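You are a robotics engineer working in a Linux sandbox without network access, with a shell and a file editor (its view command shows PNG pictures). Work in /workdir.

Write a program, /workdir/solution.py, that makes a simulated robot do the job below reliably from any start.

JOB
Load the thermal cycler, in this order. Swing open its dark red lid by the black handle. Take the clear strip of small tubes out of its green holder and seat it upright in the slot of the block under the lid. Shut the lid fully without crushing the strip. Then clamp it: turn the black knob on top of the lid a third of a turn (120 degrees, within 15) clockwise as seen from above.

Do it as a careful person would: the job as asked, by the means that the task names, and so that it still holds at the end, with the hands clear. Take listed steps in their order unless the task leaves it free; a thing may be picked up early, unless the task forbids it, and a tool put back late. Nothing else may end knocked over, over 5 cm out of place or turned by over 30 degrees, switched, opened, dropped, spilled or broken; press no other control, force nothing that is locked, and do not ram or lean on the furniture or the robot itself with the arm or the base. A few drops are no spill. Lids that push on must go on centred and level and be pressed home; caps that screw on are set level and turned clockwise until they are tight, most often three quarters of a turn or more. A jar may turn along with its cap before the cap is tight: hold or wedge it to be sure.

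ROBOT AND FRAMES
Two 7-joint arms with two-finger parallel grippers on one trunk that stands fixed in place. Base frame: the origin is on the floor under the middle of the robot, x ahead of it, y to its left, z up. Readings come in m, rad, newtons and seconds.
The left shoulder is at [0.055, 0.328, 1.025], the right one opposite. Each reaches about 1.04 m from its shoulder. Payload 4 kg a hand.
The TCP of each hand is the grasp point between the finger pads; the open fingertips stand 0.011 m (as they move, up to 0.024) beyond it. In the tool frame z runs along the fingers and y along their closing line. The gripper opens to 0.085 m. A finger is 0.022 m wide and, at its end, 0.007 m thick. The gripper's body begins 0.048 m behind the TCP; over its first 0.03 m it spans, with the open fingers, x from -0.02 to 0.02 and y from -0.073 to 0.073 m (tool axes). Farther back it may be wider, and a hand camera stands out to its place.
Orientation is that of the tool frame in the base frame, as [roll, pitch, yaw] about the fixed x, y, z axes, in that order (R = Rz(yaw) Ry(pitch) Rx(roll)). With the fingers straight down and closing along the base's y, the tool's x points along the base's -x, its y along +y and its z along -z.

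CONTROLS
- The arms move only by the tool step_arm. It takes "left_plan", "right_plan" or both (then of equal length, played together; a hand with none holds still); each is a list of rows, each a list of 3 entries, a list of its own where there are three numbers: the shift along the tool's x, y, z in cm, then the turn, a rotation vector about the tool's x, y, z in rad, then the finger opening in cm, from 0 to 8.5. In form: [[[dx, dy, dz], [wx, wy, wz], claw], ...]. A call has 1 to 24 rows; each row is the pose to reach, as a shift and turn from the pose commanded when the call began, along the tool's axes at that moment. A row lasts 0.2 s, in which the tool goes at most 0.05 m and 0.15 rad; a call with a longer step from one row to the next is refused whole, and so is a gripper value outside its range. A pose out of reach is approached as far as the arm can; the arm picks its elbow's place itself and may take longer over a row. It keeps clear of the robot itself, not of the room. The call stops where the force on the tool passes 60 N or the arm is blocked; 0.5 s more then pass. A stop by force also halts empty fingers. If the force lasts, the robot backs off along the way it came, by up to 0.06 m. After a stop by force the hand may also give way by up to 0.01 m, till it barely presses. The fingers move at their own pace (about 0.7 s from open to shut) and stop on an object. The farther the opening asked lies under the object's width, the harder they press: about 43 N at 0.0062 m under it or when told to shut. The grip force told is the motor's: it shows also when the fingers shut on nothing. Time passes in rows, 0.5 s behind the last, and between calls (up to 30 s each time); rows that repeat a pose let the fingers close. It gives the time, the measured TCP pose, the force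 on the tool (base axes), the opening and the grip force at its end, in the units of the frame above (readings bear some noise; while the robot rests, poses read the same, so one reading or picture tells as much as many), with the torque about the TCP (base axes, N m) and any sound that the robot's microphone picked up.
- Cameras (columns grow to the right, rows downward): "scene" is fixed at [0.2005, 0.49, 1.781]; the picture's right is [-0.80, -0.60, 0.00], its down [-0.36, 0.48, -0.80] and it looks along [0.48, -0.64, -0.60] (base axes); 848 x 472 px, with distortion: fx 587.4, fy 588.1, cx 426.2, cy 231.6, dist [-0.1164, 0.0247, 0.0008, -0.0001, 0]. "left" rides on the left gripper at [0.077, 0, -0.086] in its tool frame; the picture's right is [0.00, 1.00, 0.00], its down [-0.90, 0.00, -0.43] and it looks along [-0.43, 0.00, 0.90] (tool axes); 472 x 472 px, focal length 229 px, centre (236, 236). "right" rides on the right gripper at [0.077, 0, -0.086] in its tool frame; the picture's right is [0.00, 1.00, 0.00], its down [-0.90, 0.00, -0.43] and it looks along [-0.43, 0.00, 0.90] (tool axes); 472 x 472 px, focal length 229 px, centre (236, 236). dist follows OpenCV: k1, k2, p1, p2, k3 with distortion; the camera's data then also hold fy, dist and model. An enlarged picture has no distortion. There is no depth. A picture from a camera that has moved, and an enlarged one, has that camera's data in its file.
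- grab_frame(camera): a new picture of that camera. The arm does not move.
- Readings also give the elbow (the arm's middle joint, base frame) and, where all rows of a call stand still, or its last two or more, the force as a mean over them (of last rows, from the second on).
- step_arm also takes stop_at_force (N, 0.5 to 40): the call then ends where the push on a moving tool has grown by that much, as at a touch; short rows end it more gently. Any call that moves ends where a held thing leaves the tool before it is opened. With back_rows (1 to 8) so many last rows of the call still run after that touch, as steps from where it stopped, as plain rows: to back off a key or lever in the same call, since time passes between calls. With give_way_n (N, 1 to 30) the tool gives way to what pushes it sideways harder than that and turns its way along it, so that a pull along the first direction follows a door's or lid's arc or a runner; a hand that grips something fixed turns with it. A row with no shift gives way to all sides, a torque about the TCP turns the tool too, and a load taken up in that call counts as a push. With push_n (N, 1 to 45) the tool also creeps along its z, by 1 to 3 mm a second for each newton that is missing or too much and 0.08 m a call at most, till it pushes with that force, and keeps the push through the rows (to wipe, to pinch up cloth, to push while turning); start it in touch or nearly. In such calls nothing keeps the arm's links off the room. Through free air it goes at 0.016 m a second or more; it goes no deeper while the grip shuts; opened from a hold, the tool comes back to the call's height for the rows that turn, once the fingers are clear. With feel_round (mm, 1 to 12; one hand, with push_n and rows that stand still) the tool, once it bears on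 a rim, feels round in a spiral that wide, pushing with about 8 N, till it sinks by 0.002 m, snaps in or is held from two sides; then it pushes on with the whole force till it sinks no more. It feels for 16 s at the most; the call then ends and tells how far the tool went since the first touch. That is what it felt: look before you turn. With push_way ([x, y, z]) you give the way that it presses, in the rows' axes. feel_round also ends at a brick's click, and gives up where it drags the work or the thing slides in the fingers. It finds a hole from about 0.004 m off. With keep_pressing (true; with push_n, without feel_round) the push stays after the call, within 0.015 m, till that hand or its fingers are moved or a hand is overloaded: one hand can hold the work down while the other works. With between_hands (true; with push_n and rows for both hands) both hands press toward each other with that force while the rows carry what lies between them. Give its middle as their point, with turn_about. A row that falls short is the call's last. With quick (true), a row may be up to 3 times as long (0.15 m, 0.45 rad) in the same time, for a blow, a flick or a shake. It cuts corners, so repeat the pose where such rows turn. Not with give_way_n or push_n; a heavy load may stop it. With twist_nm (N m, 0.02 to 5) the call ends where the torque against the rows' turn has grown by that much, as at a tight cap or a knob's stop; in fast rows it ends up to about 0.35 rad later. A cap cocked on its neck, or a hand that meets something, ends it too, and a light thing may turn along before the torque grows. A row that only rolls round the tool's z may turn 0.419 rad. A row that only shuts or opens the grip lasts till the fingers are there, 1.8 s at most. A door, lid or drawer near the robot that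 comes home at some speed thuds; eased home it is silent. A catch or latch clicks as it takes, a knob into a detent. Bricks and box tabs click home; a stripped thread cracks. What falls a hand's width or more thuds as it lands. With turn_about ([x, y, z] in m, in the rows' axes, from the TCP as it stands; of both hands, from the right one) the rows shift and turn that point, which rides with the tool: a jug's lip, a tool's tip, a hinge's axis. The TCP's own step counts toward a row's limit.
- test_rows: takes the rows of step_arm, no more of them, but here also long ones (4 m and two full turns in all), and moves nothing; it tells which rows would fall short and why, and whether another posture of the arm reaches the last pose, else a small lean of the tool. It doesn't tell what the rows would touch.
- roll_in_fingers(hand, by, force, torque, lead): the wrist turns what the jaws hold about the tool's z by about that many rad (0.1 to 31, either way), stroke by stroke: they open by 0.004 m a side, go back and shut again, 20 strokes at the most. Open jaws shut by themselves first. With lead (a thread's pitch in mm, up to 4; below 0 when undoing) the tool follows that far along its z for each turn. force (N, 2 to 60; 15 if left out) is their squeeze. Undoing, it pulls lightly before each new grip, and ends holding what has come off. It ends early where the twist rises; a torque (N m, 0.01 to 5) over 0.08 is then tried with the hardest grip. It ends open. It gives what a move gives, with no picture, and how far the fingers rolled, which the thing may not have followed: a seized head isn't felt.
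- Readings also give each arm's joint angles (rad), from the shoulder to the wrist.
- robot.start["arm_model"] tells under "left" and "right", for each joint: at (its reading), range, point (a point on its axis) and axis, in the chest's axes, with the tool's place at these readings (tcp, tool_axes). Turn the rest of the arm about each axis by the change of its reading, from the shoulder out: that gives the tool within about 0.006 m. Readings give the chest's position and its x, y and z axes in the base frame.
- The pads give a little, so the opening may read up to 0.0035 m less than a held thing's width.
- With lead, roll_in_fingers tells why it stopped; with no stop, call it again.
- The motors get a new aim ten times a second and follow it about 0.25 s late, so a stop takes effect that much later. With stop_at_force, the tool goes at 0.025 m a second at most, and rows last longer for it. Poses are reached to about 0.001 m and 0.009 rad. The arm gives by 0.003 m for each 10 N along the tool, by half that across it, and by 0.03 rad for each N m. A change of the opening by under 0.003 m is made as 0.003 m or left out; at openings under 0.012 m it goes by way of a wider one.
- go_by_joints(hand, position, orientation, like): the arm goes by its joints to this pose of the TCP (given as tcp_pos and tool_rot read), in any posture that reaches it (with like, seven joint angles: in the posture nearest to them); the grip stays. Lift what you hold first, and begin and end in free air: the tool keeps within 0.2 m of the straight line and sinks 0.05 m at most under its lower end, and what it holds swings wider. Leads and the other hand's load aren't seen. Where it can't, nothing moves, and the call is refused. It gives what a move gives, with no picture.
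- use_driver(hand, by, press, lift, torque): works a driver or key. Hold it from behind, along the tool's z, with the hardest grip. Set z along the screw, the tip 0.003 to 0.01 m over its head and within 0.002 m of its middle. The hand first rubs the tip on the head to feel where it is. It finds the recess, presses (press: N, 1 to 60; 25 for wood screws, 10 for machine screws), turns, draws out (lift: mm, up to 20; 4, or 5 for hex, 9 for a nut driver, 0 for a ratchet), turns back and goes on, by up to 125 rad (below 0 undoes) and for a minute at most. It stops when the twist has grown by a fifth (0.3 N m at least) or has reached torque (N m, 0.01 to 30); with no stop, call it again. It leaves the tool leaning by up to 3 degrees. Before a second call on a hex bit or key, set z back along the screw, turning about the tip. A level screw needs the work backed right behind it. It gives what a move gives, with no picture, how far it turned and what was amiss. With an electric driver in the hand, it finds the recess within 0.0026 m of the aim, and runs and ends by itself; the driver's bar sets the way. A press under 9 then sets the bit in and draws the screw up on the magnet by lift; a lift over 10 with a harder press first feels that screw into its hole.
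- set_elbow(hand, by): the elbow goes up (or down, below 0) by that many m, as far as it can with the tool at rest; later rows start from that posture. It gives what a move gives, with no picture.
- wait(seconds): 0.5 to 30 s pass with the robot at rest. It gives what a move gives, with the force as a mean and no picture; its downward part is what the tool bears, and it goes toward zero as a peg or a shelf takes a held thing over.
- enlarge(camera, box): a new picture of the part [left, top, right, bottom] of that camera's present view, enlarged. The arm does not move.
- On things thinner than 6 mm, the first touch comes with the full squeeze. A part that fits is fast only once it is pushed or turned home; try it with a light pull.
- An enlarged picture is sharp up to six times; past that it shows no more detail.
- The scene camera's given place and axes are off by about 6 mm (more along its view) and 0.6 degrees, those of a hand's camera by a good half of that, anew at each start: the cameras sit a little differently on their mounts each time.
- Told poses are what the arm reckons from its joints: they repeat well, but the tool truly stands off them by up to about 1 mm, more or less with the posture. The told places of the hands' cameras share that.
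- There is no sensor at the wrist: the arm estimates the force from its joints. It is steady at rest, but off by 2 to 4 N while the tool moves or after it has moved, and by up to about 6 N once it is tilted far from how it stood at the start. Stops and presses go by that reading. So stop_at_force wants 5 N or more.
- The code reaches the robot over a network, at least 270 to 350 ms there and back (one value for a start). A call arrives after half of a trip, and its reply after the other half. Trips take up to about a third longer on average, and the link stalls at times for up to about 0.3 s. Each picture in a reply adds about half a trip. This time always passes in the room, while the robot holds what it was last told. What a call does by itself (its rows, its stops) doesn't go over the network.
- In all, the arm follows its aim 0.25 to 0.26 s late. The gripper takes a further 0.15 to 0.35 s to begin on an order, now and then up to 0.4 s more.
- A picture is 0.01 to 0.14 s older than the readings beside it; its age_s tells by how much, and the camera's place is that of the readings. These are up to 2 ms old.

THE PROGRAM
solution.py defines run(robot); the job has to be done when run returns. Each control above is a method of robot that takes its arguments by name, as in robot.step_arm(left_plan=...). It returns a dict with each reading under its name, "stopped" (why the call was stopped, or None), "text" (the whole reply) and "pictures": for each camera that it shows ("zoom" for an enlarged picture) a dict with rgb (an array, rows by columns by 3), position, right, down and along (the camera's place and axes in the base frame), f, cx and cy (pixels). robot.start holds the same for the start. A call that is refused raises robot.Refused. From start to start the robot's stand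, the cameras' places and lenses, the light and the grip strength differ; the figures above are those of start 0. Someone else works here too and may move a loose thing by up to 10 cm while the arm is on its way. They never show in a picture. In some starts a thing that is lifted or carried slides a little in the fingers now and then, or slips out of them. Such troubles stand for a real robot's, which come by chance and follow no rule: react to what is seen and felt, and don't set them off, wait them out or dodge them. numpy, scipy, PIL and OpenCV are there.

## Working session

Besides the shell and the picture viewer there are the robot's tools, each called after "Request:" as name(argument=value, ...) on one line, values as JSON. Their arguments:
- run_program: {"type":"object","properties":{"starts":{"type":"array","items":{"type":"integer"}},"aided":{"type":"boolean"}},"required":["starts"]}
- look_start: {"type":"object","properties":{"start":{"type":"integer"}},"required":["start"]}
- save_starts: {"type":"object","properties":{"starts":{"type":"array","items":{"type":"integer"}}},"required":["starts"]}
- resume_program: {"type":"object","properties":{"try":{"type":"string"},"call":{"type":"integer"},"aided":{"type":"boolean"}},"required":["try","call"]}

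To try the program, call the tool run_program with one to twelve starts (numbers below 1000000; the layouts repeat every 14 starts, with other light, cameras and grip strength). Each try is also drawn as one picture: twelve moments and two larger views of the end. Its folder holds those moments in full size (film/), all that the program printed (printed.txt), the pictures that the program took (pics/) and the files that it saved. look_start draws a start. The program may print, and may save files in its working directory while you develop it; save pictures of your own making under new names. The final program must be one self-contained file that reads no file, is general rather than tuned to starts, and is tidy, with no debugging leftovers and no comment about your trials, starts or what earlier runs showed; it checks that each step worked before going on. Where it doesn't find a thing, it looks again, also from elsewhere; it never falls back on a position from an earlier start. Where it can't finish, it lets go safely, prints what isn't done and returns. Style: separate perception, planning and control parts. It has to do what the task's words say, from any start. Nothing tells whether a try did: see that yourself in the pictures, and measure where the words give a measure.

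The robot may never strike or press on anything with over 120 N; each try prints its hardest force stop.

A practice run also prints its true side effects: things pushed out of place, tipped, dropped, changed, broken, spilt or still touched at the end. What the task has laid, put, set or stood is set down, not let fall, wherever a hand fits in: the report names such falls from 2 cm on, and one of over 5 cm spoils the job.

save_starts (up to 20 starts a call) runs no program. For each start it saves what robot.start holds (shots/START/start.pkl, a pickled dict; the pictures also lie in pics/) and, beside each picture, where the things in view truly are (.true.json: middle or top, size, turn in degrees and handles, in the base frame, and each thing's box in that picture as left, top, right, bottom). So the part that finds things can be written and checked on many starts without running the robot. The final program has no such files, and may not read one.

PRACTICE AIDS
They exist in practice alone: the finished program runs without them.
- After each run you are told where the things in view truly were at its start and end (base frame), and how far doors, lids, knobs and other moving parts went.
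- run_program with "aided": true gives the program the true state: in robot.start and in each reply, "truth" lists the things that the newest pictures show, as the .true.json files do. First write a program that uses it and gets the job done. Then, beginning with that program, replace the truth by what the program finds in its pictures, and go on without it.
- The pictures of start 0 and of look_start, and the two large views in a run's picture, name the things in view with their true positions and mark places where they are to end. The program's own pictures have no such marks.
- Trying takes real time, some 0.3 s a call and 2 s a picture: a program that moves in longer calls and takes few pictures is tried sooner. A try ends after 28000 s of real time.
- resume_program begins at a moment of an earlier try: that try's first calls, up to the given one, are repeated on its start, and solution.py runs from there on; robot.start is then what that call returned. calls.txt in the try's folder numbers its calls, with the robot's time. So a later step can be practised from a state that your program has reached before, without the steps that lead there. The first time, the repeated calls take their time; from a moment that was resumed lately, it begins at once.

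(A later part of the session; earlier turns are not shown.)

```bash
cd /workdir/dev; cat src/p1_perception.py
```

```text
# ---------------------------------------------------------------------------- perception

class View:
    """A picture with its camera, whose x is the picture's right and z its line of sight."""

    def __init__(self, picture, mount_error=np.zeros(6)):
        axes = np.c_[picture["right"], picture["down"], picture["along"]]
        self.told = Pose(picture["position"], Rotation.from_matrix(axes).as_matrix())
        self.camera = self.told.nudged(mount_error)
        self.focal = np.array([picture["f"], picture.get("fy") or picture["f"]], float)
        self.centre = np.array([picture["cx"], picture["cy"]], float) - 0.5
        rgb = np.ascontiguousarray(picture["rgb"])
        if picture.get("dist") is not None:
            matrix = np.r_[np.c_[np.diag(self.focal), self.centre], [Z]]
            rgb = cv2.undistort(rgb, matrix, np.array(picture["dist"], float))
        self.rgb = cv2.GaussianBlur(rgb.astype(np.float32), (0, 0), 0.7)
        self.red, self.green, self.blue = (self.rgb[..., k].copy() for k in range(3))
        self.grey = self.rgb.mean(axis=2)

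    def project(self, points, camera=None):
        local = (camera or self.camera).inverse()(points)
        return local[..., :2] / np.maximum(local[..., 2:], 1e-6) * self.focal + self.centre

    def rays(self, pixels):
        flat = (np.asarray(pixels, float) - self.centre) / self.focal
        return unit(np.concatenate([flat, np.ones_like(flat[..., :1])], axis=-1) @ self.camera.R.T)

    def on_level(self, pixels, height):
        rays = self.rays(pixels)
        return self.camera.p + rays * (height - self.camera.p[2]) / np.minimum(rays[..., 2:], -1e-3)

    def sample(self, channel, points):
        return sample(channel, self.project(points))

    def pixels_per_metre(self, point):
        return self.focal[0] / max(self.camera.inverse()(point)[2], 1e-3)


def sample(channel, pixels):
    """Values between the pixels; NaN outside the picture."""
    return ndimage.map_coordinates(channel, [pixels[..., 1], pixels[..., 0]], order=1, cval=np.nan)


def blackness(view):
    """High on black things, even where they glint, and low on white and red ones."""
    return view.green - 2 * view.red


def dullness(view):
    return -view.grey


def greenness(view):
    return view.green - (view.red + view.blue) / 2


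def dark_red(view):
    return (view.red > 1.35 * view.green) & (view.red > view.green + 20) & (view.blue > 0.85 * view.green)


def blobs(mask, least_area):
    """The outer contours of a mask's parts, the largest first."""
    contours, _ = cv2.findContours(mask.astype(np.uint8), cv2.RETR_EXTERNAL, cv2.CHAIN_APPROX_NONE)
    large = [c[:, 0] for c in contours if cv2.contourArea(c) >= least_area]
    return sorted(large, key=cv2.contourArea, reverse=True)


def filled(contour, shape):
    return cv2.fillPoly(np.zeros(shape, np.uint8), [contour], 1) > 0


def level_box(view, contour, height):
    """A contour laid on a level: its box's pose (y along the long side), width and length."""
    points = view.on_level(contour, height)[:, :2]
    centre, (a, b), angle = cv2.minAreaRect((points * 1000).astype(np.float32))
    yaw = wrap(angle * DEG + (np.pi / 2 if a > b else 0), np.pi)
    return Pose.level([centre[0] / 1000, centre[1] / 1000, height], yaw), min(a, b) / 1000, max(a, b) / 1000


# Outlines: given the eye's place in a thing's frame, rows of (point, tangent, outward way).

def straight_edge(start, end, outward, count=10):
    start, end = np.array(start, float), np.array(end, float)
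    return np.array([[point, unit(end - start), outward] for point in np.linspace(start, end, count)])


def rod_edges(start, end, radius, eye, count):
    start, end = np.array(start, float), np.array(end, float)
    side = unit(np.cross(end - start, eye - start))
    return np.concatenate([straight_edge(start + s * radius * side, end + s * radius * side, s * side, count)
                           for s in (1, -1)])


def knob_outline(eye):
    rows = []
    for angle in np.arange(0, 360, 9) * DEG:
        outward = turn(angle * Z) @ X
        faces_eye = outward @ (eye - KNOB_RADIUS * outward) > 0
        rows.append([KNOB_RADIUS * outward + (0 if faces_eye else KNOB_HEIGHT) * Z, np.cross(Z, outward), outward])
    return np.array(rows)


def bar_outline(eye):
    return rod_edges(HANDLE - 0.03 * Y, HANDLE + 0.03 * Y, HANDLE_RADIUS, eye, 12)


def handle_outline(eye):
    legs = [rod_edges(HANDLE + [0.014, side, 0], HANDLE + [0.026, side, 0], HANDLE_RADIUS, eye, 5)
            for side in (HANDLE_HALF_WIDTH, -HANDLE_HALF_WIDTH)]
    return np.concatenate([bar_outline(eye)] + legs)


def lid_outline(eye):
    return np.concatenate([knob_outline(eye), handle_outline(eye)])


def rectangle_edges(half, level):
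    x, y = half
    return [straight_edge([s * x, -0.9 * y, level], [s * x, 0.9 * y, level], s * X, 20) for s in (1, -1)] + \
           [straight_edge([-0.8 * x, s * y, level], [0.8 * x, s * y, level], s * Y, 12) for s in (1, -1)]


def block_outline(eye):
    return np.concatenate(rectangle_edges(BLOCK_HALF, 0))


def holder_outline(eye):
    x, y = HOLDER_HALF
    rows = []
    for s in (1, -1):
        level = -HOLDER_HEIGHT if s * eye[0] > x else -SLOT_DEPTH
        rows.append(straight_edge([s * x, -0.9 * y, level], [s * x, 0.9 * y, level], s * X, 20))
        if s * eye[1] < y:
            rows.append(straight_edge([-0.014, s * y, 0], [0.014, s * y, 0], s * Y))
        level = -HOLDER_HEIGHT if s * eye[1] > y else -SLOT_DEPTH
        for end in (1, -1):
            rows.append(straight_edge([end * 0.026, s * y, level], [end * 0.032, s * y, level], s * Y, 4))
    return np.concatenate(rows)


def match_edges(view, channel, outline, pose, reach):
    """For each outline point, the steepest outward fall of the channel within reach of it."""
    points, tangents, outward = outline(pose.inverse()(view.camera.p)).transpose(1, 0, 2)
    pixels = view.project(pose(points))
    along = unit(view.project(pose(points + 1e-4 * tangents)) - pixels)
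    normals = along[:, ::-1] * [1, -1]
    normals *= np.sign(np.sum(normals * (view.project(pose(points + 1e-4 * outward)) - pixels), axis=1))[:, None]
    span = max(3.0, reach * view.pixels_per_metre(pose.p))
    steps = np.arange(-span, span + 0.25, 0.5)
    line = pixels[:, None] + steps[None, :, None] * normals[:, None]
    profile = np.mean([sample(channel, line + k * along[:, None]) for k in (-1.5, 0, 1.5)], axis=0)
    fall = np.nan_to_num(profile[:, :-4] - profile[:, 4:])
    best = np.argmax(fall[:, 1:-1], axis=1) + 1
    before, peak, after = (fall[np.arange(len(best)), best + k] for k in (-1, 0, 1))
    offset = steps[best + 2] + 0.25 * (before - after) / np.minimum(before - 2 * peak + after, -1e-6)
    good = (peak > 8) & (peak >= before) & (peak >= after)
    return points[good], (pixels + offset[:, None] * normals)[good], normals[good], len(points)


def fit_outline(views, channel, outline, place, sizes, reaches, mount_error=None):
    """Find the numbers for which the outline at place(numbers) lies on the edges in the views.

    sizes tells how large each number may well be. Given a mount_error, that is refined too.
    Returns the numbers, the mount error and the share of the outline that was found.
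    """
    count = len(sizes)
    if mount_error is not None:
        sizes = np.r_[sizes, [0.004] * 3 + [0.006] * 3, [0.0003] * 3 * len(views)]
    numbers = np.zeros(len(sizes))
    channels = [channel(view) for view in views]

    def cameras(values):
        if mount_error is None:
            return [view.camera for view in views]
        slack = values[count + 6:].reshape(-1, 3)
        return [view.told.nudged(mount_error + values[count:count + 6]).shifted(s) for view, s in zip(views, slack)]

    def misses(values):
        pose = place(values[:count])
        return np.concatenate([np.sum((view.project(pose(points), camera) - pixels) * normals, axis=1)
                               for view, camera, (points, pixels, normals, _) in zip(views, cameras(values), matches)])

    def residuals(scaled):
        miss = misses(scaled * sizes) / softness
        return np.r_[np.sign(miss) * np.sqrt(2 * np.log1p(miss ** 2)), scaled]

    for reach in reaches:
        matches = [match_edges(view, c, outline, place(numbers[:count]), reach) for view, c in zip(views, channels)]
        softness = max(0.7, 0.3 * reach * views[0].pixels_per_metre(place(numbers[:count]).p))
        numbers = least_squares(residuals, numbers / sizes, max_nfev=15).x * sizes
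        for view, camera in zip(views, cameras(numbers)):
            view.camera = camera
    share = np.sum(np.abs(misses(numbers)) < 1.5) / sum(match[3] for match in matches)
    return numbers[:count], None if mount_error is None else mount_error + numbers[count:count + 6], share


def fit_level_pose(views, channel, outline, guess, reaches, mount_error=None):
    """The pose of a thing that stands level, the mount error and the share of its outline found."""
    def place(numbers):
        return Pose.level(guess.p + numbers[:3], guess.yaw + numbers[3])

    numbers, mount_error, share = fit_outline(views, channel, outline, place, np.array([0.02, 0.02, 0.02, 0.2]),
                                              reaches, mount_error)
    return place(numbers), mount_error, share


def find_knob(view):
    """The rough foot of the knob: a round black spot in a wide dark red face. None if unseen."""
    red = dark_red(view)
    best = None
    for face in blobs(ndimage.binary_opening(red), 800):
        inside = filled(face, red.shape)
        dark = inside & ~red & (view.red < 0.6 * np.median(view.red[inside & red]))
        for spot in blobs(ndimage.binary_closing(dark, iterations=3), 60):
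            hull = cv2.convexHull(spot)
            area, (centre, radius) = cv2.contourArea(hull), cv2.minEnclosingCircle(hull)
            is_round = area > 0.65 * np.pi * radius ** 2
            if is_round and 8 < inside.sum() / area < 55 and (best is None or radius > best[1]):
                best = centre, radius
    if best is None:
        return None
    depth = 1.05 * KNOB_RADIUS * view.focal[0] / (best[1] + 0.5)
    ray = view.rays(best[0])
    guess = Pose(view.camera.p + ray * depth / (ray @ view.camera.R[:, 2]) - KNOB_HEIGHT / 2 * Z)
    knob, _, share = fit_level_pose([view], blackness, knob_outline, guess, (0.008, 0.004))
    return knob.p if share > 0.7 else None


def handle_contrast(view, black, lid):
    """How much darker the handle's place is than its surroundings, were the lid at this pose."""
    points, _, outward = handle_outline(lid.inverse()(view.camera.p)).transpose(1, 0, 2)
    inner, outer = (view.sample(black, lid(points + k * HANDLE_RADIUS * outward)) for k in (-1, 1))
    return np.nansum(np.clip(inner - outer, -80, 80))


def locate_cycler(views):
    """The shut cycler's pose and the hand camera's mount error from several views, or None."""
    seen = [(view, blackness(view), foot) for view in views for foot in [find_knob(view)] if foot is not None]
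    if len(seen) < 3:
        return None

    def contrast(yaw):
        return sum(max(handle_contrast(view, black, Pose.level(foot + rise * Z, yaw))
                       for rise in np.linspace(-0.006, 0.006, 5)) for view, black, foot in seen)

    views, _, feet = zip(*seen)
    pose = Pose.level(np.mean(feet, axis=0), max(np.arange(-60, 61, 1.5) * DEG, key=contrast))
    pose, error, _ = fit_level_pose(views, blackness, knob_outline, pose, (0.015, 0.006), np.zeros(6))
    pose, error, share = fit_level_pose(views, blackness, lid_outline, pose, (0.006, 0.003, 0.0015, 0.001), error)
    return (pose, error) if share > 0.7 else None


def bar_contrast(view, black, lid):
    """How much darker the handle's bar is than both its sides, were the lid at this pose."""
    side = unit(np.cross(Y, lid.inverse()(view.camera.p) - HANDLE))
    across = HANDLE_RADIUS * np.array([-1.6, 1.6, -0.6, 0, 0.6])[:, None, None] * side
    values = view.sample(black, lid(HANDLE + np.linspace(-0.03, 0.03, 13)[:, None] * Y + across))
    return np.median(np.nan_to_num(values[2:].min(axis=0) - values[:2].max(axis=0)))


def measure_lid(view, cycler):
    """How far the lid stands open, by its handle and the red body behind that. None if unseen."""
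    red, black = dark_red(view).astype(np.float32), blackness(view)
    body = HANDLE + [[0.045, y, z] for y in np.linspace(-0.05, 0.05, 11) for z in (-0.012, 0.012)]
    angles = [angle for angle in np.arange(-3, 100, 0.25) * DEG
              if np.sum(view.sample(red, lid_pose(cycler, angle)(body)) > 0.5) > len(body) / 3]
    if not angles:
        return None
    rough = max(angles, key=lambda angle: bar_contrast(view, black, lid_pose(cycler, angle)))
    numbers, _, share = fit_outline([view], blackness, bar_outline,
                                    lambda numbers: lid_pose(cycler, rough + numbers[0]).shifted(numbers[1:]),
                                    np.array([0.05, 0.001, 0.001, 0.001]), (0.003, 0.0015))
    return rough + numbers[0] if share > 0.75 else None


def measure_knob(view, cycler):
    """The pose of the knob's foot, with x along its white pointer. None if that is unseen."""
    knob, _, share = fit_level_pose([view], blackness, knob_outline, cycler, (0.006, 0.002))
    angles = np.arange(360) * DEG
    spokes = np.linspace(0.009, 0.019, 8)[:, None, None] * np.c_[np.cos(angles), np.sin(angles), 0 * angles]
    brightness = np.nan_to_num(view.sample(view.grey, knob.p + KNOB_HEIGHT * Z + spokes)).mean(axis=0)
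    brightness -= np.median(brightness)
    pointer = brightness > brightness.max() / 2
    if share < 0.35 or brightness.max() < 40 or pointer.sum() > 45:
        return None
    return Pose.level(knob.p, np.angle(np.sum((brightness * np.exp(1j * angles))[pointer])))


def locate_block(view, cycler):
    """The top of the block's rim, or None."""
    block, _, share = fit_level_pose([view], dullness, block_outline, cycler @ Pose(BLOCK_TOP), (0.003, 0.0015, 0.0008))
    return block if share > 0.5 and np.linalg.norm(block.p - cycler(BLOCK_TOP)) < 0.005 else None


def green_patches(view, bench):
    """Green patches that could be the holder or a part of it: pose, and whether it looks whole."""
    green = (view.green > 1.25 * view.red) & (view.green > 1.15 * view.blue) & (greenness(view) > 20)
    patches = []
    for contour in blobs(ndimage.binary_closing(green, iterations=2), 60):
        pose, width, length = level_box(view, contour, bench + HOLDER_HEIGHT / 2)
        if 0.02 < width < 0.11 and 0.045 < length < 0.14:
            patches.append((pose.shifted(HOLDER_HEIGHT / 2 * Z), width > 0.06 and length > 0.095))
    return sorted(patches, key=lambda patch: not patch[1])


def locate_holder(view, guess):
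    """The top of the holder's rim, or None."""
    holder, _, share = fit_level_pose([view], greenness, holder_outline, guess, (0.008, 0.004, 0.002, 0.0008))
    return holder if share > 0.7 else None


def row_strength(view, channel, strip, level):
    """How strongly the channel rises at each tube of the strip, at this level of it."""
    middle, along = strip(level * Z), strip.R[:, 1]
    across = unit(np.cross(along, middle - view.camera.p))
    tubes, offsets = (np.arange(84) - 41.5) / 12, np.linspace(-0.0045, 0.0045, 13)
    patch = view.sample(channel, middle + TUBE_PITCH * tubes[:, None, None] * along + offsets[:, None] * across)
    if np.isnan(patch).any():
        return 0.0
    return -2 * np.mean(np.cos(2 * np.pi * tubes) * np.average(patch, axis=1, weights=np.exp(-(offsets / 0.0028) ** 2)))


def refined(pose, score):
    """The pose nearby at which the score peaks."""
    steps = np.array([0.001, 0.001, 0.002, 0.02, 0.04, 0.02])
    fit = minimize(lambda numbers: 0.05 * numbers @ numbers - score(pose.nudged(numbers * steps)),
                   np.zeros(6), method="BFGS", options={"eps": 0.02, "maxiter": 15})
    return pose.nudged(fit.x * steps)


def locate_strip(view, guess):
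    """The pose of a strip that is near the guess, by its rows of caps and liquid. None if unseen."""
    green = greenness(view)

    def strengths(strip):
        return row_strength(view, view.grey, strip, CAP_LEVEL), 3 * row_strength(view, green, strip, LIQUID_LEVEL)

    def best_of(poses):
        return max(poses, key=lambda strip: sum(strengths(strip)))

    strip = best_of(guess.nudged([x, y, z, 0, 0, 0]) for x in np.linspace(-0.006, 0.006, 7)
                    for y in (-0.002, 0, 0.002) for z in (-0.006, -0.003, 0, 0.003))
    strip = best_of(strip.nudged([0, 0, 0, 0, lean, 0]) for lean in np.arange(-24, 25, 3) * DEG)
    strip = refined(strip, lambda strip: sum(strengths(strip)))
    caps, liquid = strengths(strip)
    return strip if caps + liquid > 10 and liquid > 2 else None


def best_tube_row(view, green, plane, half_width, half_length):
    """The plainest row of eight green spots along y in a plane: its score and its pose."""
    steps = [np.arange(-half, half, 0.001) for half in (half_width, half_length)]
    grid = np.stack(np.meshgrid(*steps, [0], indexing="ij"), axis=-1)[:, :, 0]
    flat = cv2.GaussianBlur(np.nan_to_num(view.sample(green, plane(grid)), nan=40), (0, 0), 0.8, sigmaY=1.5)
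    gaps = (flat + np.roll(flat, 1, axis=1)) / 2
    spots = flat - np.maximum(np.roll(gaps, 4, axis=1), np.roll(gaps, -5, axis=1))
    tubes = np.sort([np.roll(spots, 9 * k - 31, axis=1) for k in range(8)], axis=0)
    score = (tubes[2] + tubes[:6].mean(axis=0))[:, 36:-36] / 2
    i, j = np.unravel_index(np.argmax(score), score.shape)
    return score[i, j], plane @ Pose(grid[i, j + 36])


def find_tube_row(view, ground, radius):
    """The rough pose of the liquid in a strip near this point on the ground, with y along it. Or None."""
    green = np.minimum(greenness(view), 40)
    level = [best_tube_row(view, green, Pose.level(ground + 0.008 * Z, yaw), radius, radius)
             for yaw in np.arange(-90, 90, 4) * DEG]
    facing = Pose.level(ground + STRIP_LENGTH / 2 * Z, np.arctan2(*view.camera.R[1::-1, 2]))
    on_end = [best_tube_row(view, green, facing @ Pose(ahead * X, np.c_[Y, Z, X]), radius, 0.040)
              for ahead in np.arange(-radius, radius, 0.002)]
    score, row = max(level + on_end, key=lambda found: found[0])
    return row if score > 1.5 else None


def edge_strength(view, strip):
    """How plainly the outline of the strip's box shows, be it lighter or darker than what is behind."""
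    corners = [[x * STRIP_THICKNESS / 2, y * STRIP_LENGTH / 2, -z * STRIP_HEIGHT]
               for x in (-1, 1) for y in (-1, 1) for z in (0, 1)]
    hull = cv2.convexHull(view.project(strip(corners)).astype(np.float32))[:, 0]
    reach, total = 0.001 * view.pixels_per_metre(strip.p), 0
    for start, end in zip(hull, np.roll(hull, 1, axis=0)):
        line, normal = np.linspace(start, end, 20), unit(end - start)[::-1] * [1, -1]
        step = sample(view.grey, line + reach * normal) - sample(view.grey, line - reach * normal)
        total += np.minimum(np.abs(np.nan_to_num(step)), 20).mean() * np.linalg.norm(end - start)
    return total / cv2.arcLength(hull, True)


def locate_fallen_strip(views, row):
    """The pose of a strip in any attitude, from close views and a rough row of its liquid. Or None."""
    greens = [greenness(view) for view in views]

    def liquid(pose):
        return np.mean([row_strength(view, green, pose, 0) for view, green in zip(views, greens)])

    def outline(strip):
        return sum(edge_strength(view, strip) + 0.2 * min(row_strength(view, view.grey, strip, CAP_LEVEL), 20)
                   for view in views)

    row = max((row.nudged([x, y, 0, 0, 0, yaw]).shifted(depth * unit(row.p - views[0].camera.p))
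               for depth in np.arange(-0.024, 0.025, 0.003) for x in (-0.004, 0, 0.004)
               for y in (-0.003, 0, 0.003) for yaw in (-0.04, 0.04)), key=liquid)
    row = refined(row, lambda pose: 3 * liquid(pose))
    if liquid(row) < 1.5:
        return None
    return max((row.nudged([0, shift, 0, 0, lean, 0]) @ Pose(-LIQUID_LEVEL * Z)
                for shift in (-TUBE_PITCH, 0, TUBE_PITCH) for lean in np.arange(-120, 121, 3) * DEG), key=outline)
```

```bash
cd /workdir/dev; cat src/p2_planning.py src/p3_control.py
```

```text
# ------------------------------------------------------------------------------ planning

LID_OPEN, KNOB_TURN = 76 * DEG, 120 * DEG
GRIP_PITCH = 30 * DEG
GRIP_PITCHES = turn(np.arange(30, 151, 5)[:, None] * DEG * Y)
OPEN, FINGER_HALF_WIDTH = 0.085, 0.011
EASY_POSTURE = [0.4, 0.15, -0.25, 1.48, 0.8, 0.93, -0.9]  # Elbow up, each joint far from its limits.
WRIST, WRIST_REACH, WRIST_NEAREST, WRIST_TURN = -0.31 * Z, 0.725, 0.25, 150 * DEG
LIFT = 0.03

Grip = namedtuple("Grip", "tool held width skew")  # held is the strip's pose in the frame of the shut hand.
Move = namedtuple("Move", "effort arm grip goal")


def tool_axes(pitch, heading=0.0, roll=0.0):
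    """Fingers pointing down by pitch. With no roll they close sideways and the camera is on top."""
    return turn(heading * Z) @ turn((np.pi / 2 + pitch) * Y) @ turn((np.pi + roll) * Z)


class Arm:
    """Where an arm stands and which poses suit it. sign is 1 on the left and -1 on the right."""

    def __init__(self, side, sign):
        self.side, self.shoulder = side, np.array([0.055, sign * 0.328, 1.025])
        self.easy_axes = tool_axes(55 * DEG, -sign * 15 * DEG)
        self.ready = Pose([0.55, sign * 0.15, 1.30], tool_axes(35 * DEG))
        self.parking = Pose([0.30, sign * 0.55, 1.18], tool_axes(90 * DEG, np.pi))

    def bearing(self, point):
        return np.arctan2(*(point - self.shoulder)[1::-1])

    def effort(self, tools):
        """Small for poses that are easy to take and to lift from, and infinite for those out of reach."""
        wrists = tools.p + tools.R @ WRIST
        stretch = np.linalg.norm(wrists + LIFT * Z - self.shoulder, axis=-1) / WRIST_REACH
        crowding = WRIST_NEAREST / np.maximum(wrists[..., 0], 0.01)
        twist = np.arccos(np.clip((np.sum(self.easy_axes * tools.R, axis=(-2, -1)) - 1) / 2, -1, 1)) / WRIST_TURN
        flatness = tools.R[..., 2, 2] - self.easy_axes[2, 2]
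        total = stretch ** 12 + crowding ** 12 + twist ** 4 + flatness ** 2
        return np.where((stretch < 1) & (crowding < 1) & (twist < 1), total, np.inf)


LEFT, RIGHT = Arm("left", 1), Arm("right", -1)


def backed(tool, distance):
    return tool @ Pose(-distance * Z)


def between(start, end, stride):
    """Poses on the straight way from start to end, at most stride and 0.12 rad apart."""
    way = start.way_to(end)
    count = max(1, int(np.ceil(max(np.linalg.norm(way[:3]) / stride, np.linalg.norm(way[3:]) / 0.12))))
    return [start.nudged(way * k / count) for k in range(1, count + 1)]


def turned_away(thing):
    """A thing that looks the same from both sides, with its x pointing away from the shoulder."""
    return thing if thing.R[:2, 0] @ (thing.p - LEFT.shoulder)[:2] > 0 else thing @ Pose.level([0, 0, 0], np.pi)


def surveys():
    """High poses from which the hand camera covers the bench."""
    return [Pose(LEFT.ready.p + aside * Y, turn(heading * DEG * Z) @ LEFT.ready.R)
            for aside, heading in ((0, 0), (-0.15, -25), (-0.30, -35), (0.20, 15))]


def aimed_at(point, axes, distance, mount):
    """The tool's pose at which its camera has the point in the middle of its view."""
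    return Pose(point - axes @ mount(distance * Z), axes)


def lid_views(knob, mount):
    """Poses round the shut lid that differ enough to tell how the camera sits on the hand."""
    return [aimed_at(knob - 0.04 * X, tool_axes(pitch * DEG, heading * DEG, roll * DEG), distance, mount)
            for pitch, heading, roll, distance in
            ((35, 15, 0, 0.26), (35, -35, 0, 0.26), (45, -10, -75, 0.28), (40, 0, 90, 0.28))]


def looking_at(point, heading, back, up):
    return Pose.level(point, heading) @ Pose([-back, 0, up], tool_axes(GRIP_PITCH))


def handle_grip(cycler, angle):
    """One finger over the handle and one under it. The bar rolls between them as the lid swings."""
    axes = cycler.R @ tool_axes(15 * DEG - 0.2 * angle, 0, np.pi / 2)
    return backed(Pose(lid_pose(cycler, angle)(HANDLE), axes), 0.006)


def lid_swing(cycler, start, end):
    count = int(np.clip(abs(end - start) / (0.5 * DEG), 1, 24))
    return [handle_grip(cycler, angle) for angle in np.linspace(start, end, count + 1)[1:]]


def knob_grip(knob, heading):
    return Pose.level(knob, heading) @ Pose([-0.006, 0, 0.0255], tool_axes(28 * DEG))


def fingertip(opening):
    """How far the fingertips, which swing on links, stand beyond the TCP."""
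    return np.sqrt(0.057 ** 2 - (opening / 2 - 0.0052) ** 2) - 0.032


def opening_for(width):
    return min(1.4 * width + 0.018, OPEN)


def hand_points(width):
    """Points on the outside of the hand round a thing of this width, in the tool's frame."""
    span, ring = opening_for(width) / 2, np.arange(0, 360, 30) * DEG
    tips = product(np.linspace(-1, 1, 3) * FINGER_HALF_WIDTH, (width / 2, span + 0.007), [fingertip(width)])
    fingers = product((-0.013, 0.013), [span + 0.01], [-0.005])
    links = product((-0.016, 0.016), [span + 0.022], [-0.026])
    body = product((-0.023, 0.023), (0, 0.025, 0.05, 0.076), (-0.046, -0.078))
    camera = [[0.097, 0.022, -0.072], [0.115, 0.022, -0.105], [0.092, 0.045, -0.15], [-0.067, 0.02, -0.11]]
    half = np.array([*tips, *fingers, *links, *body, *camera])
    wrist = [[0.05 * np.cos(a), 0.05 * np.sin(a), z] for a in ring for z in (-0.10, -0.16, -0.23, -0.31)]
    return np.r_[half, half * [1, -1, 1], wrist]


class Terrain:
    """The heights of the bench, the open cycler and the holder, and the ways over them."""

    def __init__(self, cycler, block, holder):
        self.cycler, self.block = cycler, block
        self.bench = cycler.p[2] + BENCH_LEVEL
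        self.side = np.sign(cycler.inverse()(holder.p)[1])
        self.boxes = [(cycler @ Pose(CONTROLS_TOP), CONTROLS_HALF), (block, BLOCK_HALF),
                      (holder, HOLDER_RIM_HALF), (holder.shifted(-SLOT_DEPTH * Z), HOLDER_HALF)]

    def heights(self, points, margin=0.0):
        """The highest ground within a margin of each point."""
        x, y, _ = self.cycler.inverse()(points).T
        x, over_body = x + margin, np.abs(y) < BODY_HALF_WIDTH + margin
        top = np.where(x > OPEN_LID_FRONT, 0.25, DECK_LEVEL + np.minimum(x - DECK_FRONT, 0)) + self.cycler.p[2]
        heights = np.where(over_body & (x > BODY_FRONT) & (x < BODY_BACK + 2 * margin), top, self.bench)
        for box, half in self.boxes:
            over_box = np.all(np.abs(box.inverse()(points)[..., :2]) < half + margin, axis=-1)
            heights = np.where(over_box, np.maximum(heights, box.p[2]), heights)
        return heights

    def gap(self, points, margin=0.0):
        return np.min(points[..., 2] - self.heights(points, margin))

    def under(self, point):
        return np.r_[point[:2], self.heights(point)]

    def settled(self, strip):
        """A seen strip as it rests on the ground: square to the level if it is nearly so and lies lower."""
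        steepest = max(np.r_[strip.R.T, -strip.R.T], key=lambda axis: axis[2])
        middle = Pose(-STRIP_HEIGHT / 2 * Z)
        poses = [strip]
        if steepest[2] > np.cos(20 * DEG):
            poses.append(Pose((strip @ middle).p, turn(np.cross(steepest, Z)) @ strip.R) @ middle.inverse())
        lowest = min((pose.shifted(-self.gap(pose(STRIP_POINTS)) * Z) for pose in poses),
                     key=lambda pose: pose(middle.p)[2])
        return lowest if abs(lowest(middle.p)[2] - strip(middle.p)[2]) < 0.007 else strip

    def viewpoint(self, spot, pitch, aside, mount):
        """A pose with a free view of a spot, well above all that stands on the bench."""
        def merits(tool):
            is_high = tool.p[2] > self.bench + 0.14 and self.gap(tool(hand_points(OPEN)), 0.02) > 0.04
            sight_line = np.linspace(spot + 0.02 * Z, tool(mount.p), 30)
            return is_high, LEFT.effort(tool) < np.inf, self.gap(sight_line, 0.005) > 0

        return max((aimed_at(spot, tool_axes(pitch + steeper * DEG, LEFT.bearing(spot) + aside), distance, mount)
                    for steeper in (0, 10, -10, 20, 30, 40) for distance in np.arange(0.28, 0.45, 0.02)), key=merits)

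    def search_spots(self, near):
        """Places to look for a fallen strip: under a point first, then farther and farther from it."""
        places = [(-0.05, 0), (-0.29, 0)] + list(product((-0.29, -0.14, 0.0), (-0.40, -0.24, 0.24)))
        spots = [self.under(self.cycler([x, -self.side * y, 0])) for x, y in places]
        return [self.under(near)] + sorted(spots, key=lambda spot: np.linalg.norm((spot - near)[:2]))

    def route(self, arm, poses, body, clearance):
        """Through the poses, as high as the body's points need, the wrist keeping within its turn."""
        keys = [np.r_[pose.p, rotation_vector(arm.easy_axes.T @ pose.R)] for pose in poses]
        rows = [keys[0]]
        for start, end in zip(keys, keys[1:]):
            count = np.linalg.norm((end - start).reshape(2, 3), axis=1) / [0.025, 0.1]
            rows.extend(np.linspace(start, end, int(count.max()) + 2)[1:])
        rows = [Pose(row[:3], arm.easy_axes @ turn(row[3:])) for row in rows]
        lack = np.array([max(clearance - self.gap(row(body), clearance), 0) for row in rows])
        order = np.arange(len(rows))
        rises = np.max(lack - 0.012 * np.abs(order[:, None] - order), axis=1)
        return [row.shifted(rise * Z) for row, rise in zip(rows, rises)] + poses[-1:]

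    def carry_route(self, arm, start, goal, held, width):
        """Low over the bench, and up to the deck or down from it beside the cycler, clear of its controls."""
        low, high = sorted((self.cycler.inverse()(strip.p) for strip in (start, goal)), key=lambda place: place[2])
        lane, places = self.side * 0.24, []
        if low[2] < DECK_LEVEL < high[2]:
            places = [[low[0], lane, low[2]], [-0.13, lane, 0.01]][::1 if start.p[2] < goal.p[2] else -1]
        ways = [self.cycler @ Pose(place, tool_axes(GRIP_PITCH)) @ Pose(-held.p) for place in places]
        return self.route(arm, [start @ held.inverse(), *ways, goal @ held.inverse()],
                          np.r_[hand_points(width), held(STRIP_POINTS)], 0.012)

    def resting_places(self):
        """Free level places near the robot where the strip can be laid or stood for a new grip."""
        attitudes = [turn(yaw * DEG * Z) @ turn(np.pi / 2 * Y) for yaw in range(0, 360, 15)]
        attitudes += [turn(yaw * DEG * Z) for yaw in (-30, 0)]
        for place, axes in product(((-0.30, 0.02, BENCH_LEVEL), (-0.30, 0.10, BENCH_LEVEL), (-0.08, 0, DECK_LEVEL)),
                                   attitudes):
            ground = self.cycler(np.multiply(place, [1, self.side, 1]))
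            strip = Pose(ground, axes) @ Pose(STRIP_HEIGHT / 2 * Z)
            strip = strip.shifted((ground[2] - strip(STRIP_POINTS)[:, 2].min()) * Z)
            if self.gap(strip(STRIP_POINTS), 0.015) > -0.001:
                yield strip


def strip_grips(strip):
    """Grips across each level axis of the strip, with the lowest corner of the pads well down on it.

    A lying strip can also be taken askew: it turns square to the fingers as they shut.
    """
    down = min(0.014, (STRIP_THICKNESS / 2 - 0.001) / max(abs(strip.R[2, 0]), 0.01))
    middle, top = -STRIP_HEIGHT / 2 * Z, -0.002 * Z
    holds = [(Y, STRIP_LENGTH, top, 0), (Y, STRIP_LENGTH, middle, 0)]
    for aside in (-0.022 * Y, 0 * Y, 0.022 * Y):
        holds += [(X, STRIP_THICKNESS, top + aside, 0)]
        holds += [(Z, STRIP_HEIGHT, middle + aside, skew * DEG) for skew in (0, -15, 15, -30, 30)]
    for (axis, width, point, skew), sign in product(holds, (1, -1)):
        closing, centre = sign * strip.R @ axis, strip(point)
        if abs(closing[2]) < 0.5:
            up = unit(Z - closing[2] * closing)
            level_axes = np.c_[-up, closing, np.cross(closing, up)]
            swivel = Pose.level(centre, skew) @ Pose(-centre)
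            for pitch in GRIP_PITCHES:
                axes = level_axes @ pitch
                corner = [-np.copysign(FINGER_HALF_WIDTH, axes[2, 0]), 0, fingertip(width)]
                square = Pose(centre - down * up - axes @ corner, axes)
                yield Grip(swivel @ square, square.inverse() @ strip, width, skew)


def stacked(poses):
    return Pose([pose.p for pose in poses], [pose.R for pose in poses])


def best_move(arm, strip, goals, terrain):
    """The easiest way to bring the strip to one of the goals, each a pose and the effort left there. Or None."""
    hands = {width: hand_points(width) for width in (STRIP_LENGTH, STRIP_HEIGHT, STRIP_THICKNESS)}
    grips = [grip for grip in strip_grips(strip)
             if arm.effort(grip.tool) < np.inf and terrain.gap(grip.tool(hands[grip.width]), 0.002) > -0.001]
    if not grips:
        return None
    taking = arm.effort(stacked([grip.tool for grip in grips])) + [4 * grip.skew ** 2 for grip in grips]
    tools_on_strip = stacked([grip.held.inverse() for grip in grips])
    moves = []
    for (goal, rest), flip in product(goals, (0, np.pi)):
        goal = goal @ Pose.level([0, 0, 0], flip)
        puts = goal @ tools_on_strip
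        off_pitch = 20 * goal.R[2, 2] * (puts.R[:, 2, 2] + np.sin(GRIP_PITCH)) ** 2
        totals = taking + arm.effort(puts) + off_pitch + rest
        moves += [Move(total, arm, grip, goal) for total, grip in zip(totals, grips) if total < np.inf]
    for move in sorted(moves, key=lambda move: move.effort):
        if terrain.gap((move.goal @ move.grip.held.inverse())(hands[move.grip.width]), 0.004) > -0.004:
            return move
    return None


def next_move(strip, terrain):
    """The first of the fewest moves that seat the strip in the block, or None."""
    goals = [(seated_in(terrain.block), 0)]
    for regrips in range(3):
        if regrips:
            sequels = [(place, best_move(LEFT, place, goals, terrain)) for place in terrain.resting_places()]
            goals = [(place, sequel.effort) for place, sequel in sequels if sequel]
        move = best_move(LEFT, strip, goals, terrain)
        if move:
            return move
    return best_move(RIGHT, strip, goals, terrain)


# ------------------------------------------------------------------------------- control

class Hand:
    """One arm with its gripper and camera."""

    def __init__(self, robot, arm):
        self.robot, self.arm, self.side, self.reply = robot, arm, arm.side, robot.start
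        self.claw = OPEN
        self.first_posture = self.reading("joint angles")
        self.lens = View(robot.start["pictures"][self.side])
        self.mount = self.pose.inverse() @ self.lens.told
        self.mount_error = np.zeros(6)

    def reading(self, name):
        return self.reply[f"{self.side}_{name}"]

    @property
    def pose(self):
        return Pose(self.reading("tcp_pos"), Rotation.from_euler("xyz", self.reading("tool_rot")).as_matrix())

    def is_at(self, pose):
        way = self.pose.way_to(pose)
        return np.linalg.norm(way[:3]) < 0.012 and np.linalg.norm(way[3:]) < 0.08

    def holds(self, width):
        return self.reading("gripper_force") > 5 and abs(self.reading("gripper_width") - width) < 0.004

    def step(self, ways, **stops):
        plan = [[(100 * way[:3]).tolist(), way[3:].tolist(), 100 * self.claw] for way in ways]
        self.reply = self.robot.step_arm(**{f"{self.side}_plan": plan}, **stops)

    def follow(self, poses, stride=0.04, **stops):
        """Move through the poses. False if the arm was stopped or fell short."""
        rows = [row for start, end in zip([self.pose] + poses, poses) for row in between(start, end, stride)]
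        for first in range(0, len(rows), 24):
            self.step([self.pose.way_to(row) for row in rows[first:first + 24]], **stops)
            if self.reply["stopped"] or not self.is_at(rows[first:first + 24][-1]):
                return False
        return True

    def go(self, *poses, claw=None, stride=0.04):
        """Move through free air as far as the arm reaches, the fingers going to a new opening on the way."""
        self.claw = self.claw if claw is None else claw
        if not self.follow(list(poses), stride) and self.reply["stopped"]:
            raise Unfinished(self.reply["stopped"])

    def feel_to(self, pose, force, stride=0.01):
        """Move gently. False if something was touched first."""
        return self.follow([pose], stride, stop_at_force=force)

    def swing_to(self, pose, posture):
        self.reply = self.robot.go_by_joints(hand=self.side, position=pose.p.tolist(), like=list(posture),
                                             orientation=Rotation.from_matrix(pose.R).as_euler("xyz").tolist())
        if self.reply["stopped"]:
            raise Unfinished(self.reply["stopped"])

    def get_ready(self):
        self.swing_to(self.arm.ready, EASY_POSTURE)

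    def park(self):
        self.swing_to(self.arm.parking, self.first_posture)

    def set_claw(self, opening):
        self.claw = opening
        self.step([np.zeros(6)])

    def look(self, point=None, radius=None):
        """The camera's whole view, or the part of it round a point, enlarged."""
        if point is None:
            return View(self.robot.grab_frame(camera=self.side)["pictures"][self.side], self.mount_error)
        self.lens.camera = (self.pose @ self.mount).nudged(self.mount_error)
        size = min(self.lens.grey.shape)
        half = int(np.clip(radius * self.lens.pixels_per_metre(point), size / 12, size / 2))
        u, v = np.clip(self.lens.project(point), half, size - half).astype(int).tolist()
        reply = self.robot.enlarge(camera=self.side, box=[u - half, v - half, u + half, v + half])
        return View(reply["pictures"]["zoom"], self.mount_error)
```

```bash
cd /workdir/dev; cat src/p4_job.py
```

```text
# ----------------------------------------------------------------------------------- job

class Job:
    """The steps of the job. Each looks, acts and checks its result, or raises Unfinished."""

    def __init__(self, robot):
        self.robot = robot
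        self.hands = {arm: Hand(robot, arm) for arm in (LEFT, RIGHT)}
        self.hand = self.hands[LEFT]
        self.cycler = self.block = self.holder = None
        self.held = self.width = None  # The strip's pose in the tool's frame, and its width between the fingers.

    @property
    def bench(self):
        return self.cycler.p[2] + BENCH_LEVEL

    @property
    def terrain(self):
        return Terrain(self.cycler, self.block, self.holder)

    def scene(self):
        return View(self.robot.grab_frame(camera="scene")["pictures"]["scene"])

    def rise(self):
        """Straight up, to where the hand is clear of all but the open lid."""
        lack = self.cycler.p[2] + 0.02 - self.hand.pose.p[2]
        if lack > 0.01:
            self.hand.go(self.hand.pose.shifted(lack * Z))

    def stand_off(self):
        """Draw back high over the bench and undo whatever turns the arm's joints have wound up."""
        self.rise()
        self.hand.go(self.hand.arm.ready)
        self.hand.get_ready()

    def change_to(self, arm):
        if arm is not self.hand.arm:
            self.stand_off()
            self.hand.park()
            self.hand = self.hands[arm]
            self.hand.get_ready()

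    def find_cycler(self):
        hand = self.hand
        self.hands[RIGHT].park()
        hand.get_ready()
        for survey in surveys() * 2:
            if not hand.is_at(survey):
                hand.go(survey)
            knob = find_knob(hand.look())
            if knob is None:
                continue
            views = []
            for pose in lid_views(knob, hand.mount):
                hand.go(pose)
                views.append(hand.look(knob - 0.04 * X, 0.135))
            found = locate_cycler(views)
            if found:
                self.cycler, hand.mount_error = found
                return
        raise Unfinished("the cycler was not found")

    # The lid

    def see_lid(self, expected):
        for angle in (expected, LID_OPEN / 2, LID_OPEN, 0):
            self.hand.go(backed(handle_grip(self.cycler, angle), 0.10), claw=0.028)
            measured = measure_lid(self.hand.look(lid_pose(self.cycler, angle)(HANDLE), 0.09), self.cycler)
            if measured is not None:
                return measured
        raise Unfinished("the lid's handle was not found")

    def swing_lid(self, start, end):
        """Take the handle, swing the lid, let go and tell how far it then stands open."""
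        hand, cycler = self.hand, self.cycler
        grip = handle_grip(cycler, start)
        hand.go(backed(grip, 0.04))
        hand.feel_to(grip, 10)
        hand.set_claw(0.004)
        if hand.holds(2 * HANDLE_RADIUS):
            near = max(end, min(start, 4 * DEG))
            if hand.follow(lid_swing(cycler, start, near)) and end < near:
                hand.follow(lid_swing(cycler, near, end), stop_at_force=15)
        hand.set_claw(0.028)
        hand.go(backed(hand.pose, 0.04), stride=0.02)
        return self.see_lid(max(end, 0))

    def open_lid(self):
        angle = self.see_lid(0)
        for _ in range(3):
            angle = self.swing_lid(angle, LID_OPEN)
            if angle > LID_OPEN - 6 * DEG:
                return
        raise Unfinished("the lid does not stay open")

    def shut_lid(self):
        angle = self.see_lid(LID_OPEN)
        for _ in range(3):
            angle = self.swing_lid(angle, -1.5 * DEG)
            if angle < 0.8 * DEG:
                return
        raise Unfinished("the lid does not shut under a gentle push")

    # Finding the strip

    def travel(self, pose, claw=OPEN):
        """Take the empty hand to a pose, over the open cycler and the holder."""
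        hand = self.hand
        hand.go(*self.terrain.route(hand.arm, [hand.pose, pose], hand_points(OPEN), 0.02), claw=claw)

    def find_block(self):
        slot = self.cycler(BLOCK_TOP)
        for heading, back, up in ((0, 0.08, 0.10), (-20, 0.06, 0.07), (20, 0.10, 0.12)):
            self.hand.go(looking_at(slot, self.cycler.yaw + heading * DEG, back, up), claw=OPEN)
            block = locate_block(self.hand.look(slot, 0.075), self.cycler)
            if block:
                self.hand.go(self.hand.pose.shifted(-0.12 * self.cycler.R[:, 0]))
                return block
        raise Unfinished("the block was not found")

    def see_holder_near(self, point):
        """The holder's pose if it is whole in view from over this point, else None."""
        self.rise()
        self.hand.go(looking_at(np.r_[point[:2], self.bench], 0, 0.05, 0.20), claw=OPEN)
        for guess, whole in green_patches(self.hand.look(), self.bench):
            holder = whole and locate_holder(self.hand.look(guess.p, 0.085), guess)
            if holder:
                return turned_away(holder)
        return None

    def find_holder(self):
        def views():
            yield self.hand.look()
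            yield self.scene()
            for survey in surveys():
                self.rise()
                self.hand.go(survey)
                yield self.hand.look()

        for view in views():
            for patch, _ in green_patches(view, self.bench)[:2]:
                holder = self.see_holder_near(patch.p)
                if holder:
                    return holder
        raise Unfinished("the green holder was not found")

    def strip_in_holder(self):
        """Go close over the holder, which may have been moved meanwhile. The strip's pose, or None."""
        for _ in range(5):
            self.travel(looking_at(self.holder.p, self.holder.yaw, 0.005, 0.065))
            view = self.hand.look(self.holder.p, 0.075)
            expected, seen = self.holder, locate_holder(view, self.holder)
            self.holder = seen or self.see_holder_near(expected.p) or self.find_holder()
            if np.linalg.norm(self.holder.p - expected.p) < 0.004:
                return locate_strip(view, seated_in(self.holder))
        raise Unfinished("the green holder does not stay in one place")

    def strip_on_block(self):
        """The pose of a strip that stands in the block's slot or on its rim, or None."""
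        for back, up in ((0.0, 0.06), (0.03, 0.08)):
            self.travel(looking_at(self.block.p, self.block.yaw, back, up))
            view = self.hand.look(self.block.p, 0.07)
            for height in (0, SLOT_DEPTH):
                strip = locate_strip(view, seated_in(self.block).shifted(height * Z))
                if strip:
                    return strip
        return None

    def strip_near(self, spot):
        """The pose of a strip that lies or stands in the open near this spot, or None."""
        hand, terrain = self.hand, self.terrain
        self.travel(terrain.viewpoint(spot, 45 * DEG, 10 * DEG, hand.mount))
        row = find_tube_row(hand.look(spot, 0.14), spot + 0.008 * Z, 0.16)
        if row is None:
            return None
        views = [hand.look(row.p, 0.065)]
        for aside in (40, -20):
            self.travel(terrain.viewpoint(row.p, 25 * DEG, aside * DEG, hand.mount))
            views.append(hand.look(row.p, 0.065))
        strip = locate_fallen_strip(views, row)
        return strip and terrain.settled(strip)

    def find_strip(self, near):
        """Search from a point outward. At the block and the holder, look into their slots too."""
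        slots = [(self.block, self.strip_on_block), (self.holder, self.strip_in_holder)]
        for spot in self.terrain.search_spots(near):
            strip = self.strip_near(spot)
            for slot, look_into in slots:
                point, reach = (spot, 0.08) if strip is None else (strip.p, 0.03)
                if np.linalg.norm((point - slot.p)[:2]) < reach and (strip is None or is_upright(strip)):
                    strip = look_into() or strip
            if strip:
                return strip
        raise Unfinished("the strip was not found")

    # Moving the strip

    def still_holds(self):
        if not self.hand.holds(self.width):
            self.held = None
        return self.held is not None

    def see_held(self):
        """Note how the strip sits in the fingers now."""
        expected = self.hand.pose @ self.held
        strip = locate_strip(self.hand.look(expected.p, 0.06), expected)
        if strip:
            slide = expected.way_to(strip)
            if abs(slide[4]) < 7 * DEG:
                slide[3:] /= 2  # Glints on the clear strip blur small turns.
            self.held = self.held.nudged(slide)

    def pick_up(self, strip, grip):
        """Take the strip and lift it clear. False if it is not in the fingers then."""
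        hand = self.hand
        self.width = grip.width
        self.travel(grip.tool.shifted(LIFT * Z), opening_for(grip.width))
        in_place = hand.feel_to(grip.tool, 6)
        if in_place and stands_in(strip, self.holder):
            seen = locate_strip(hand.look(strip.p, 0.06), strip)
            in_place = seen and np.linalg.norm(seen.p - strip.p) < 0.005
        if in_place:
            hand.set_claw(grip.width - 0.004)
            self.held = hand.pose.inverse() @ grip.tool @ grip.held
        hand.follow([hand.pose.shifted(LIFT * Z)], stride=0.01)
        return self.still_holds()

    def carry_to(self, goal):
        """Bring the held strip to a pose. False if it is lost on the way."""
        hand = self.hand
        for _ in range(2):
            route = self.terrain.carry_route(hand.arm, hand.pose @ self.held, goal, self.held, self.width)
            arrived = hand.follow(route)
            if not self.still_holds() or arrived:
                return self.held is not None
            if hand.reply["stopped"]:
                raise Unfinished(hand.reply["stopped"])
            self.stand_off()
        raise Unfinished("the arm could not carry the strip on")

    def release(self):
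        self.hand.set_claw(opening_for(self.width))
        self.held = None
        self.hand.go(self.hand.pose.shifted(LIFT * Z), stride=0.01)

    def put_down(self, goal):
        """Lower the held strip onto a level place till it touches, and let go."""
        if self.carry_to(goal.shifted(0.015 * Z)):
            self.hand.feel_to(self.hand.pose.shifted(-0.022 * Z), 5, stride=0.002)
            self.release()

    def seat(self, goal):
        """Lower the held strip into the slot, feeling for it to both sides, and let go. False if it is lost."""
        hand = self.hand

        def holding_at(aside, height):
            return goal @ Pose([aside, 0, height]) @ self.held.inverse()

        self.see_held()
        if not self.carry_to(goal.shifted(LIFT * Z)):
            return False
        self.see_held()
        for aside in (0, 0.002, -0.002, 0.004, -0.004):
            hand.follow([holding_at(aside, 0.02)])
            if not self.still_holds():
                return False
            self.see_held()
            hand.follow([holding_at(aside, 0.015)])
            hand.feel_to(holding_at(aside, -0.003), 6, stride=0.002)
            if goal.inverse()((hand.pose @ self.held).p)[2] < SLOT_DEPTH / 2:
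                break
        self.release()
        return True

    def make_move(self, strip, move):
        """Take the strip toward the move's goal and find where it is afterwards."""
        self.change_to(move.arm)
        over_slot = False
        if self.pick_up(strip, move.grip):
            if stands_in(move.goal, self.block):
                over_slot = self.seat(move.goal)
            else:
                self.put_down(move.goal)
        last_place = self.hand.pose.p
        self.change_to(LEFT)
        seen = self.strip_on_block() if over_slot else None
        return seen or self.find_strip(last_place)

    def load_strip(self):
        """Bring the strip into the block from wherever it is, by way of new grips if it has slipped or fallen."""
        self.block = self.find_block()
        self.holder = self.find_holder()
        strip = self.strip_in_holder() or self.find_strip(self.holder.p)
        for _ in range(12):
            move = next_move(strip, self.terrain)
            if move is None:
                raise Unfinished("the strip lies where neither hand can take it")
            strip = self.make_move(strip, move)
            self.stand_off()
            if stands_in(strip, self.block):
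                return
        raise Unfinished("the strip could not be seated")

    # The knob

    def see_knob(self):
        for heading, back, up in ((0, 0.03, 0.075), (-25, 0.06, 0.09), (15, 0.08, 0.12)):
            self.hand.go(looking_at(self.cycler.p, self.cycler.yaw + heading * DEG, back, up), claw=0.065)
            knob = measure_knob(self.hand.look(self.cycler.p, 0.06), self.cycler)
            if knob:
                return knob
        raise Unfinished("the knob's pointer was not found")

    def clamp_lid(self):
        hand = self.hand
        hand.go(hand.pose.shifted(0.08 * Z))
        first = knob = self.see_knob()
        for stroke in range(6):
            rest = wrap(KNOB_TURN - (first.yaw - knob.yaw))
            if abs(rest) < 5 * DEG or stroke == 5:
                break
            start = self.cycler.yaw + 15 * DEG
            headings = np.linspace(start, start - np.clip(rest - 1.5 * DEG, -15 * DEG, 62 * DEG), 15)
            grips = [knob_grip(self.cycler.p, heading) for heading in headings]
            hand.go(grips[0].shifted(0.03 * Z))
            hand.feel_to(grips[0], 8)
            hand.set_claw(2 * KNOB_RADIUS - 0.009)
            if hand.holds(2 * KNOB_RADIUS):
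                hand.follow(grips[1:])
            hand.set_claw(0.065)
            hand.go(hand.pose.shifted(0.035 * Z), stride=0.02)
            knob = self.see_knob()
        if abs(rest) > 12 * DEG:
            raise Unfinished(f"the knob is {rest / DEG:.0f} degrees short of its third of a turn")

    def withdraw(self):
        self.hand.go(self.hand.pose.shifted(0.03 * Z - 0.15 * X))

    def let_go(self):
        """Set down a held strip, open the fingers and draw them back."""
        hand = self.hand
        if self.held is not None and self.still_holds():
            height = self.terrain.gap((hand.pose @ self.held)(STRIP_POINTS))
            hand.feel_to(hand.pose.shifted(-(height + 0.005) * Z), 5, stride=0.004)
        hand.set_claw(opening_for(hand.reading("gripper_width")))
        hand.feel_to(backed(hand.pose, 0.05), 10)


def run(robot):
    job = Job(robot)
    steps = [("find the cycler", job.find_cycler), ("open the lid", job.open_lid), ("seat the strip", job.load_strip),
             ("shut the lid", job.shut_lid), ("turn the knob", job.clamp_lid), ("clear the hand", job.withdraw)]
    for done, (_, step) in enumerate(steps):
        try:
            step()
        except (Unfinished, robot.Refused) as reason:
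            print(f"Stopped: {reason}. Not done: {', '.join(name for name, _ in steps[done:])}.")
            job.let_go()
            return
    print("The strip is seated, and the lid is shut and clamped.")
```

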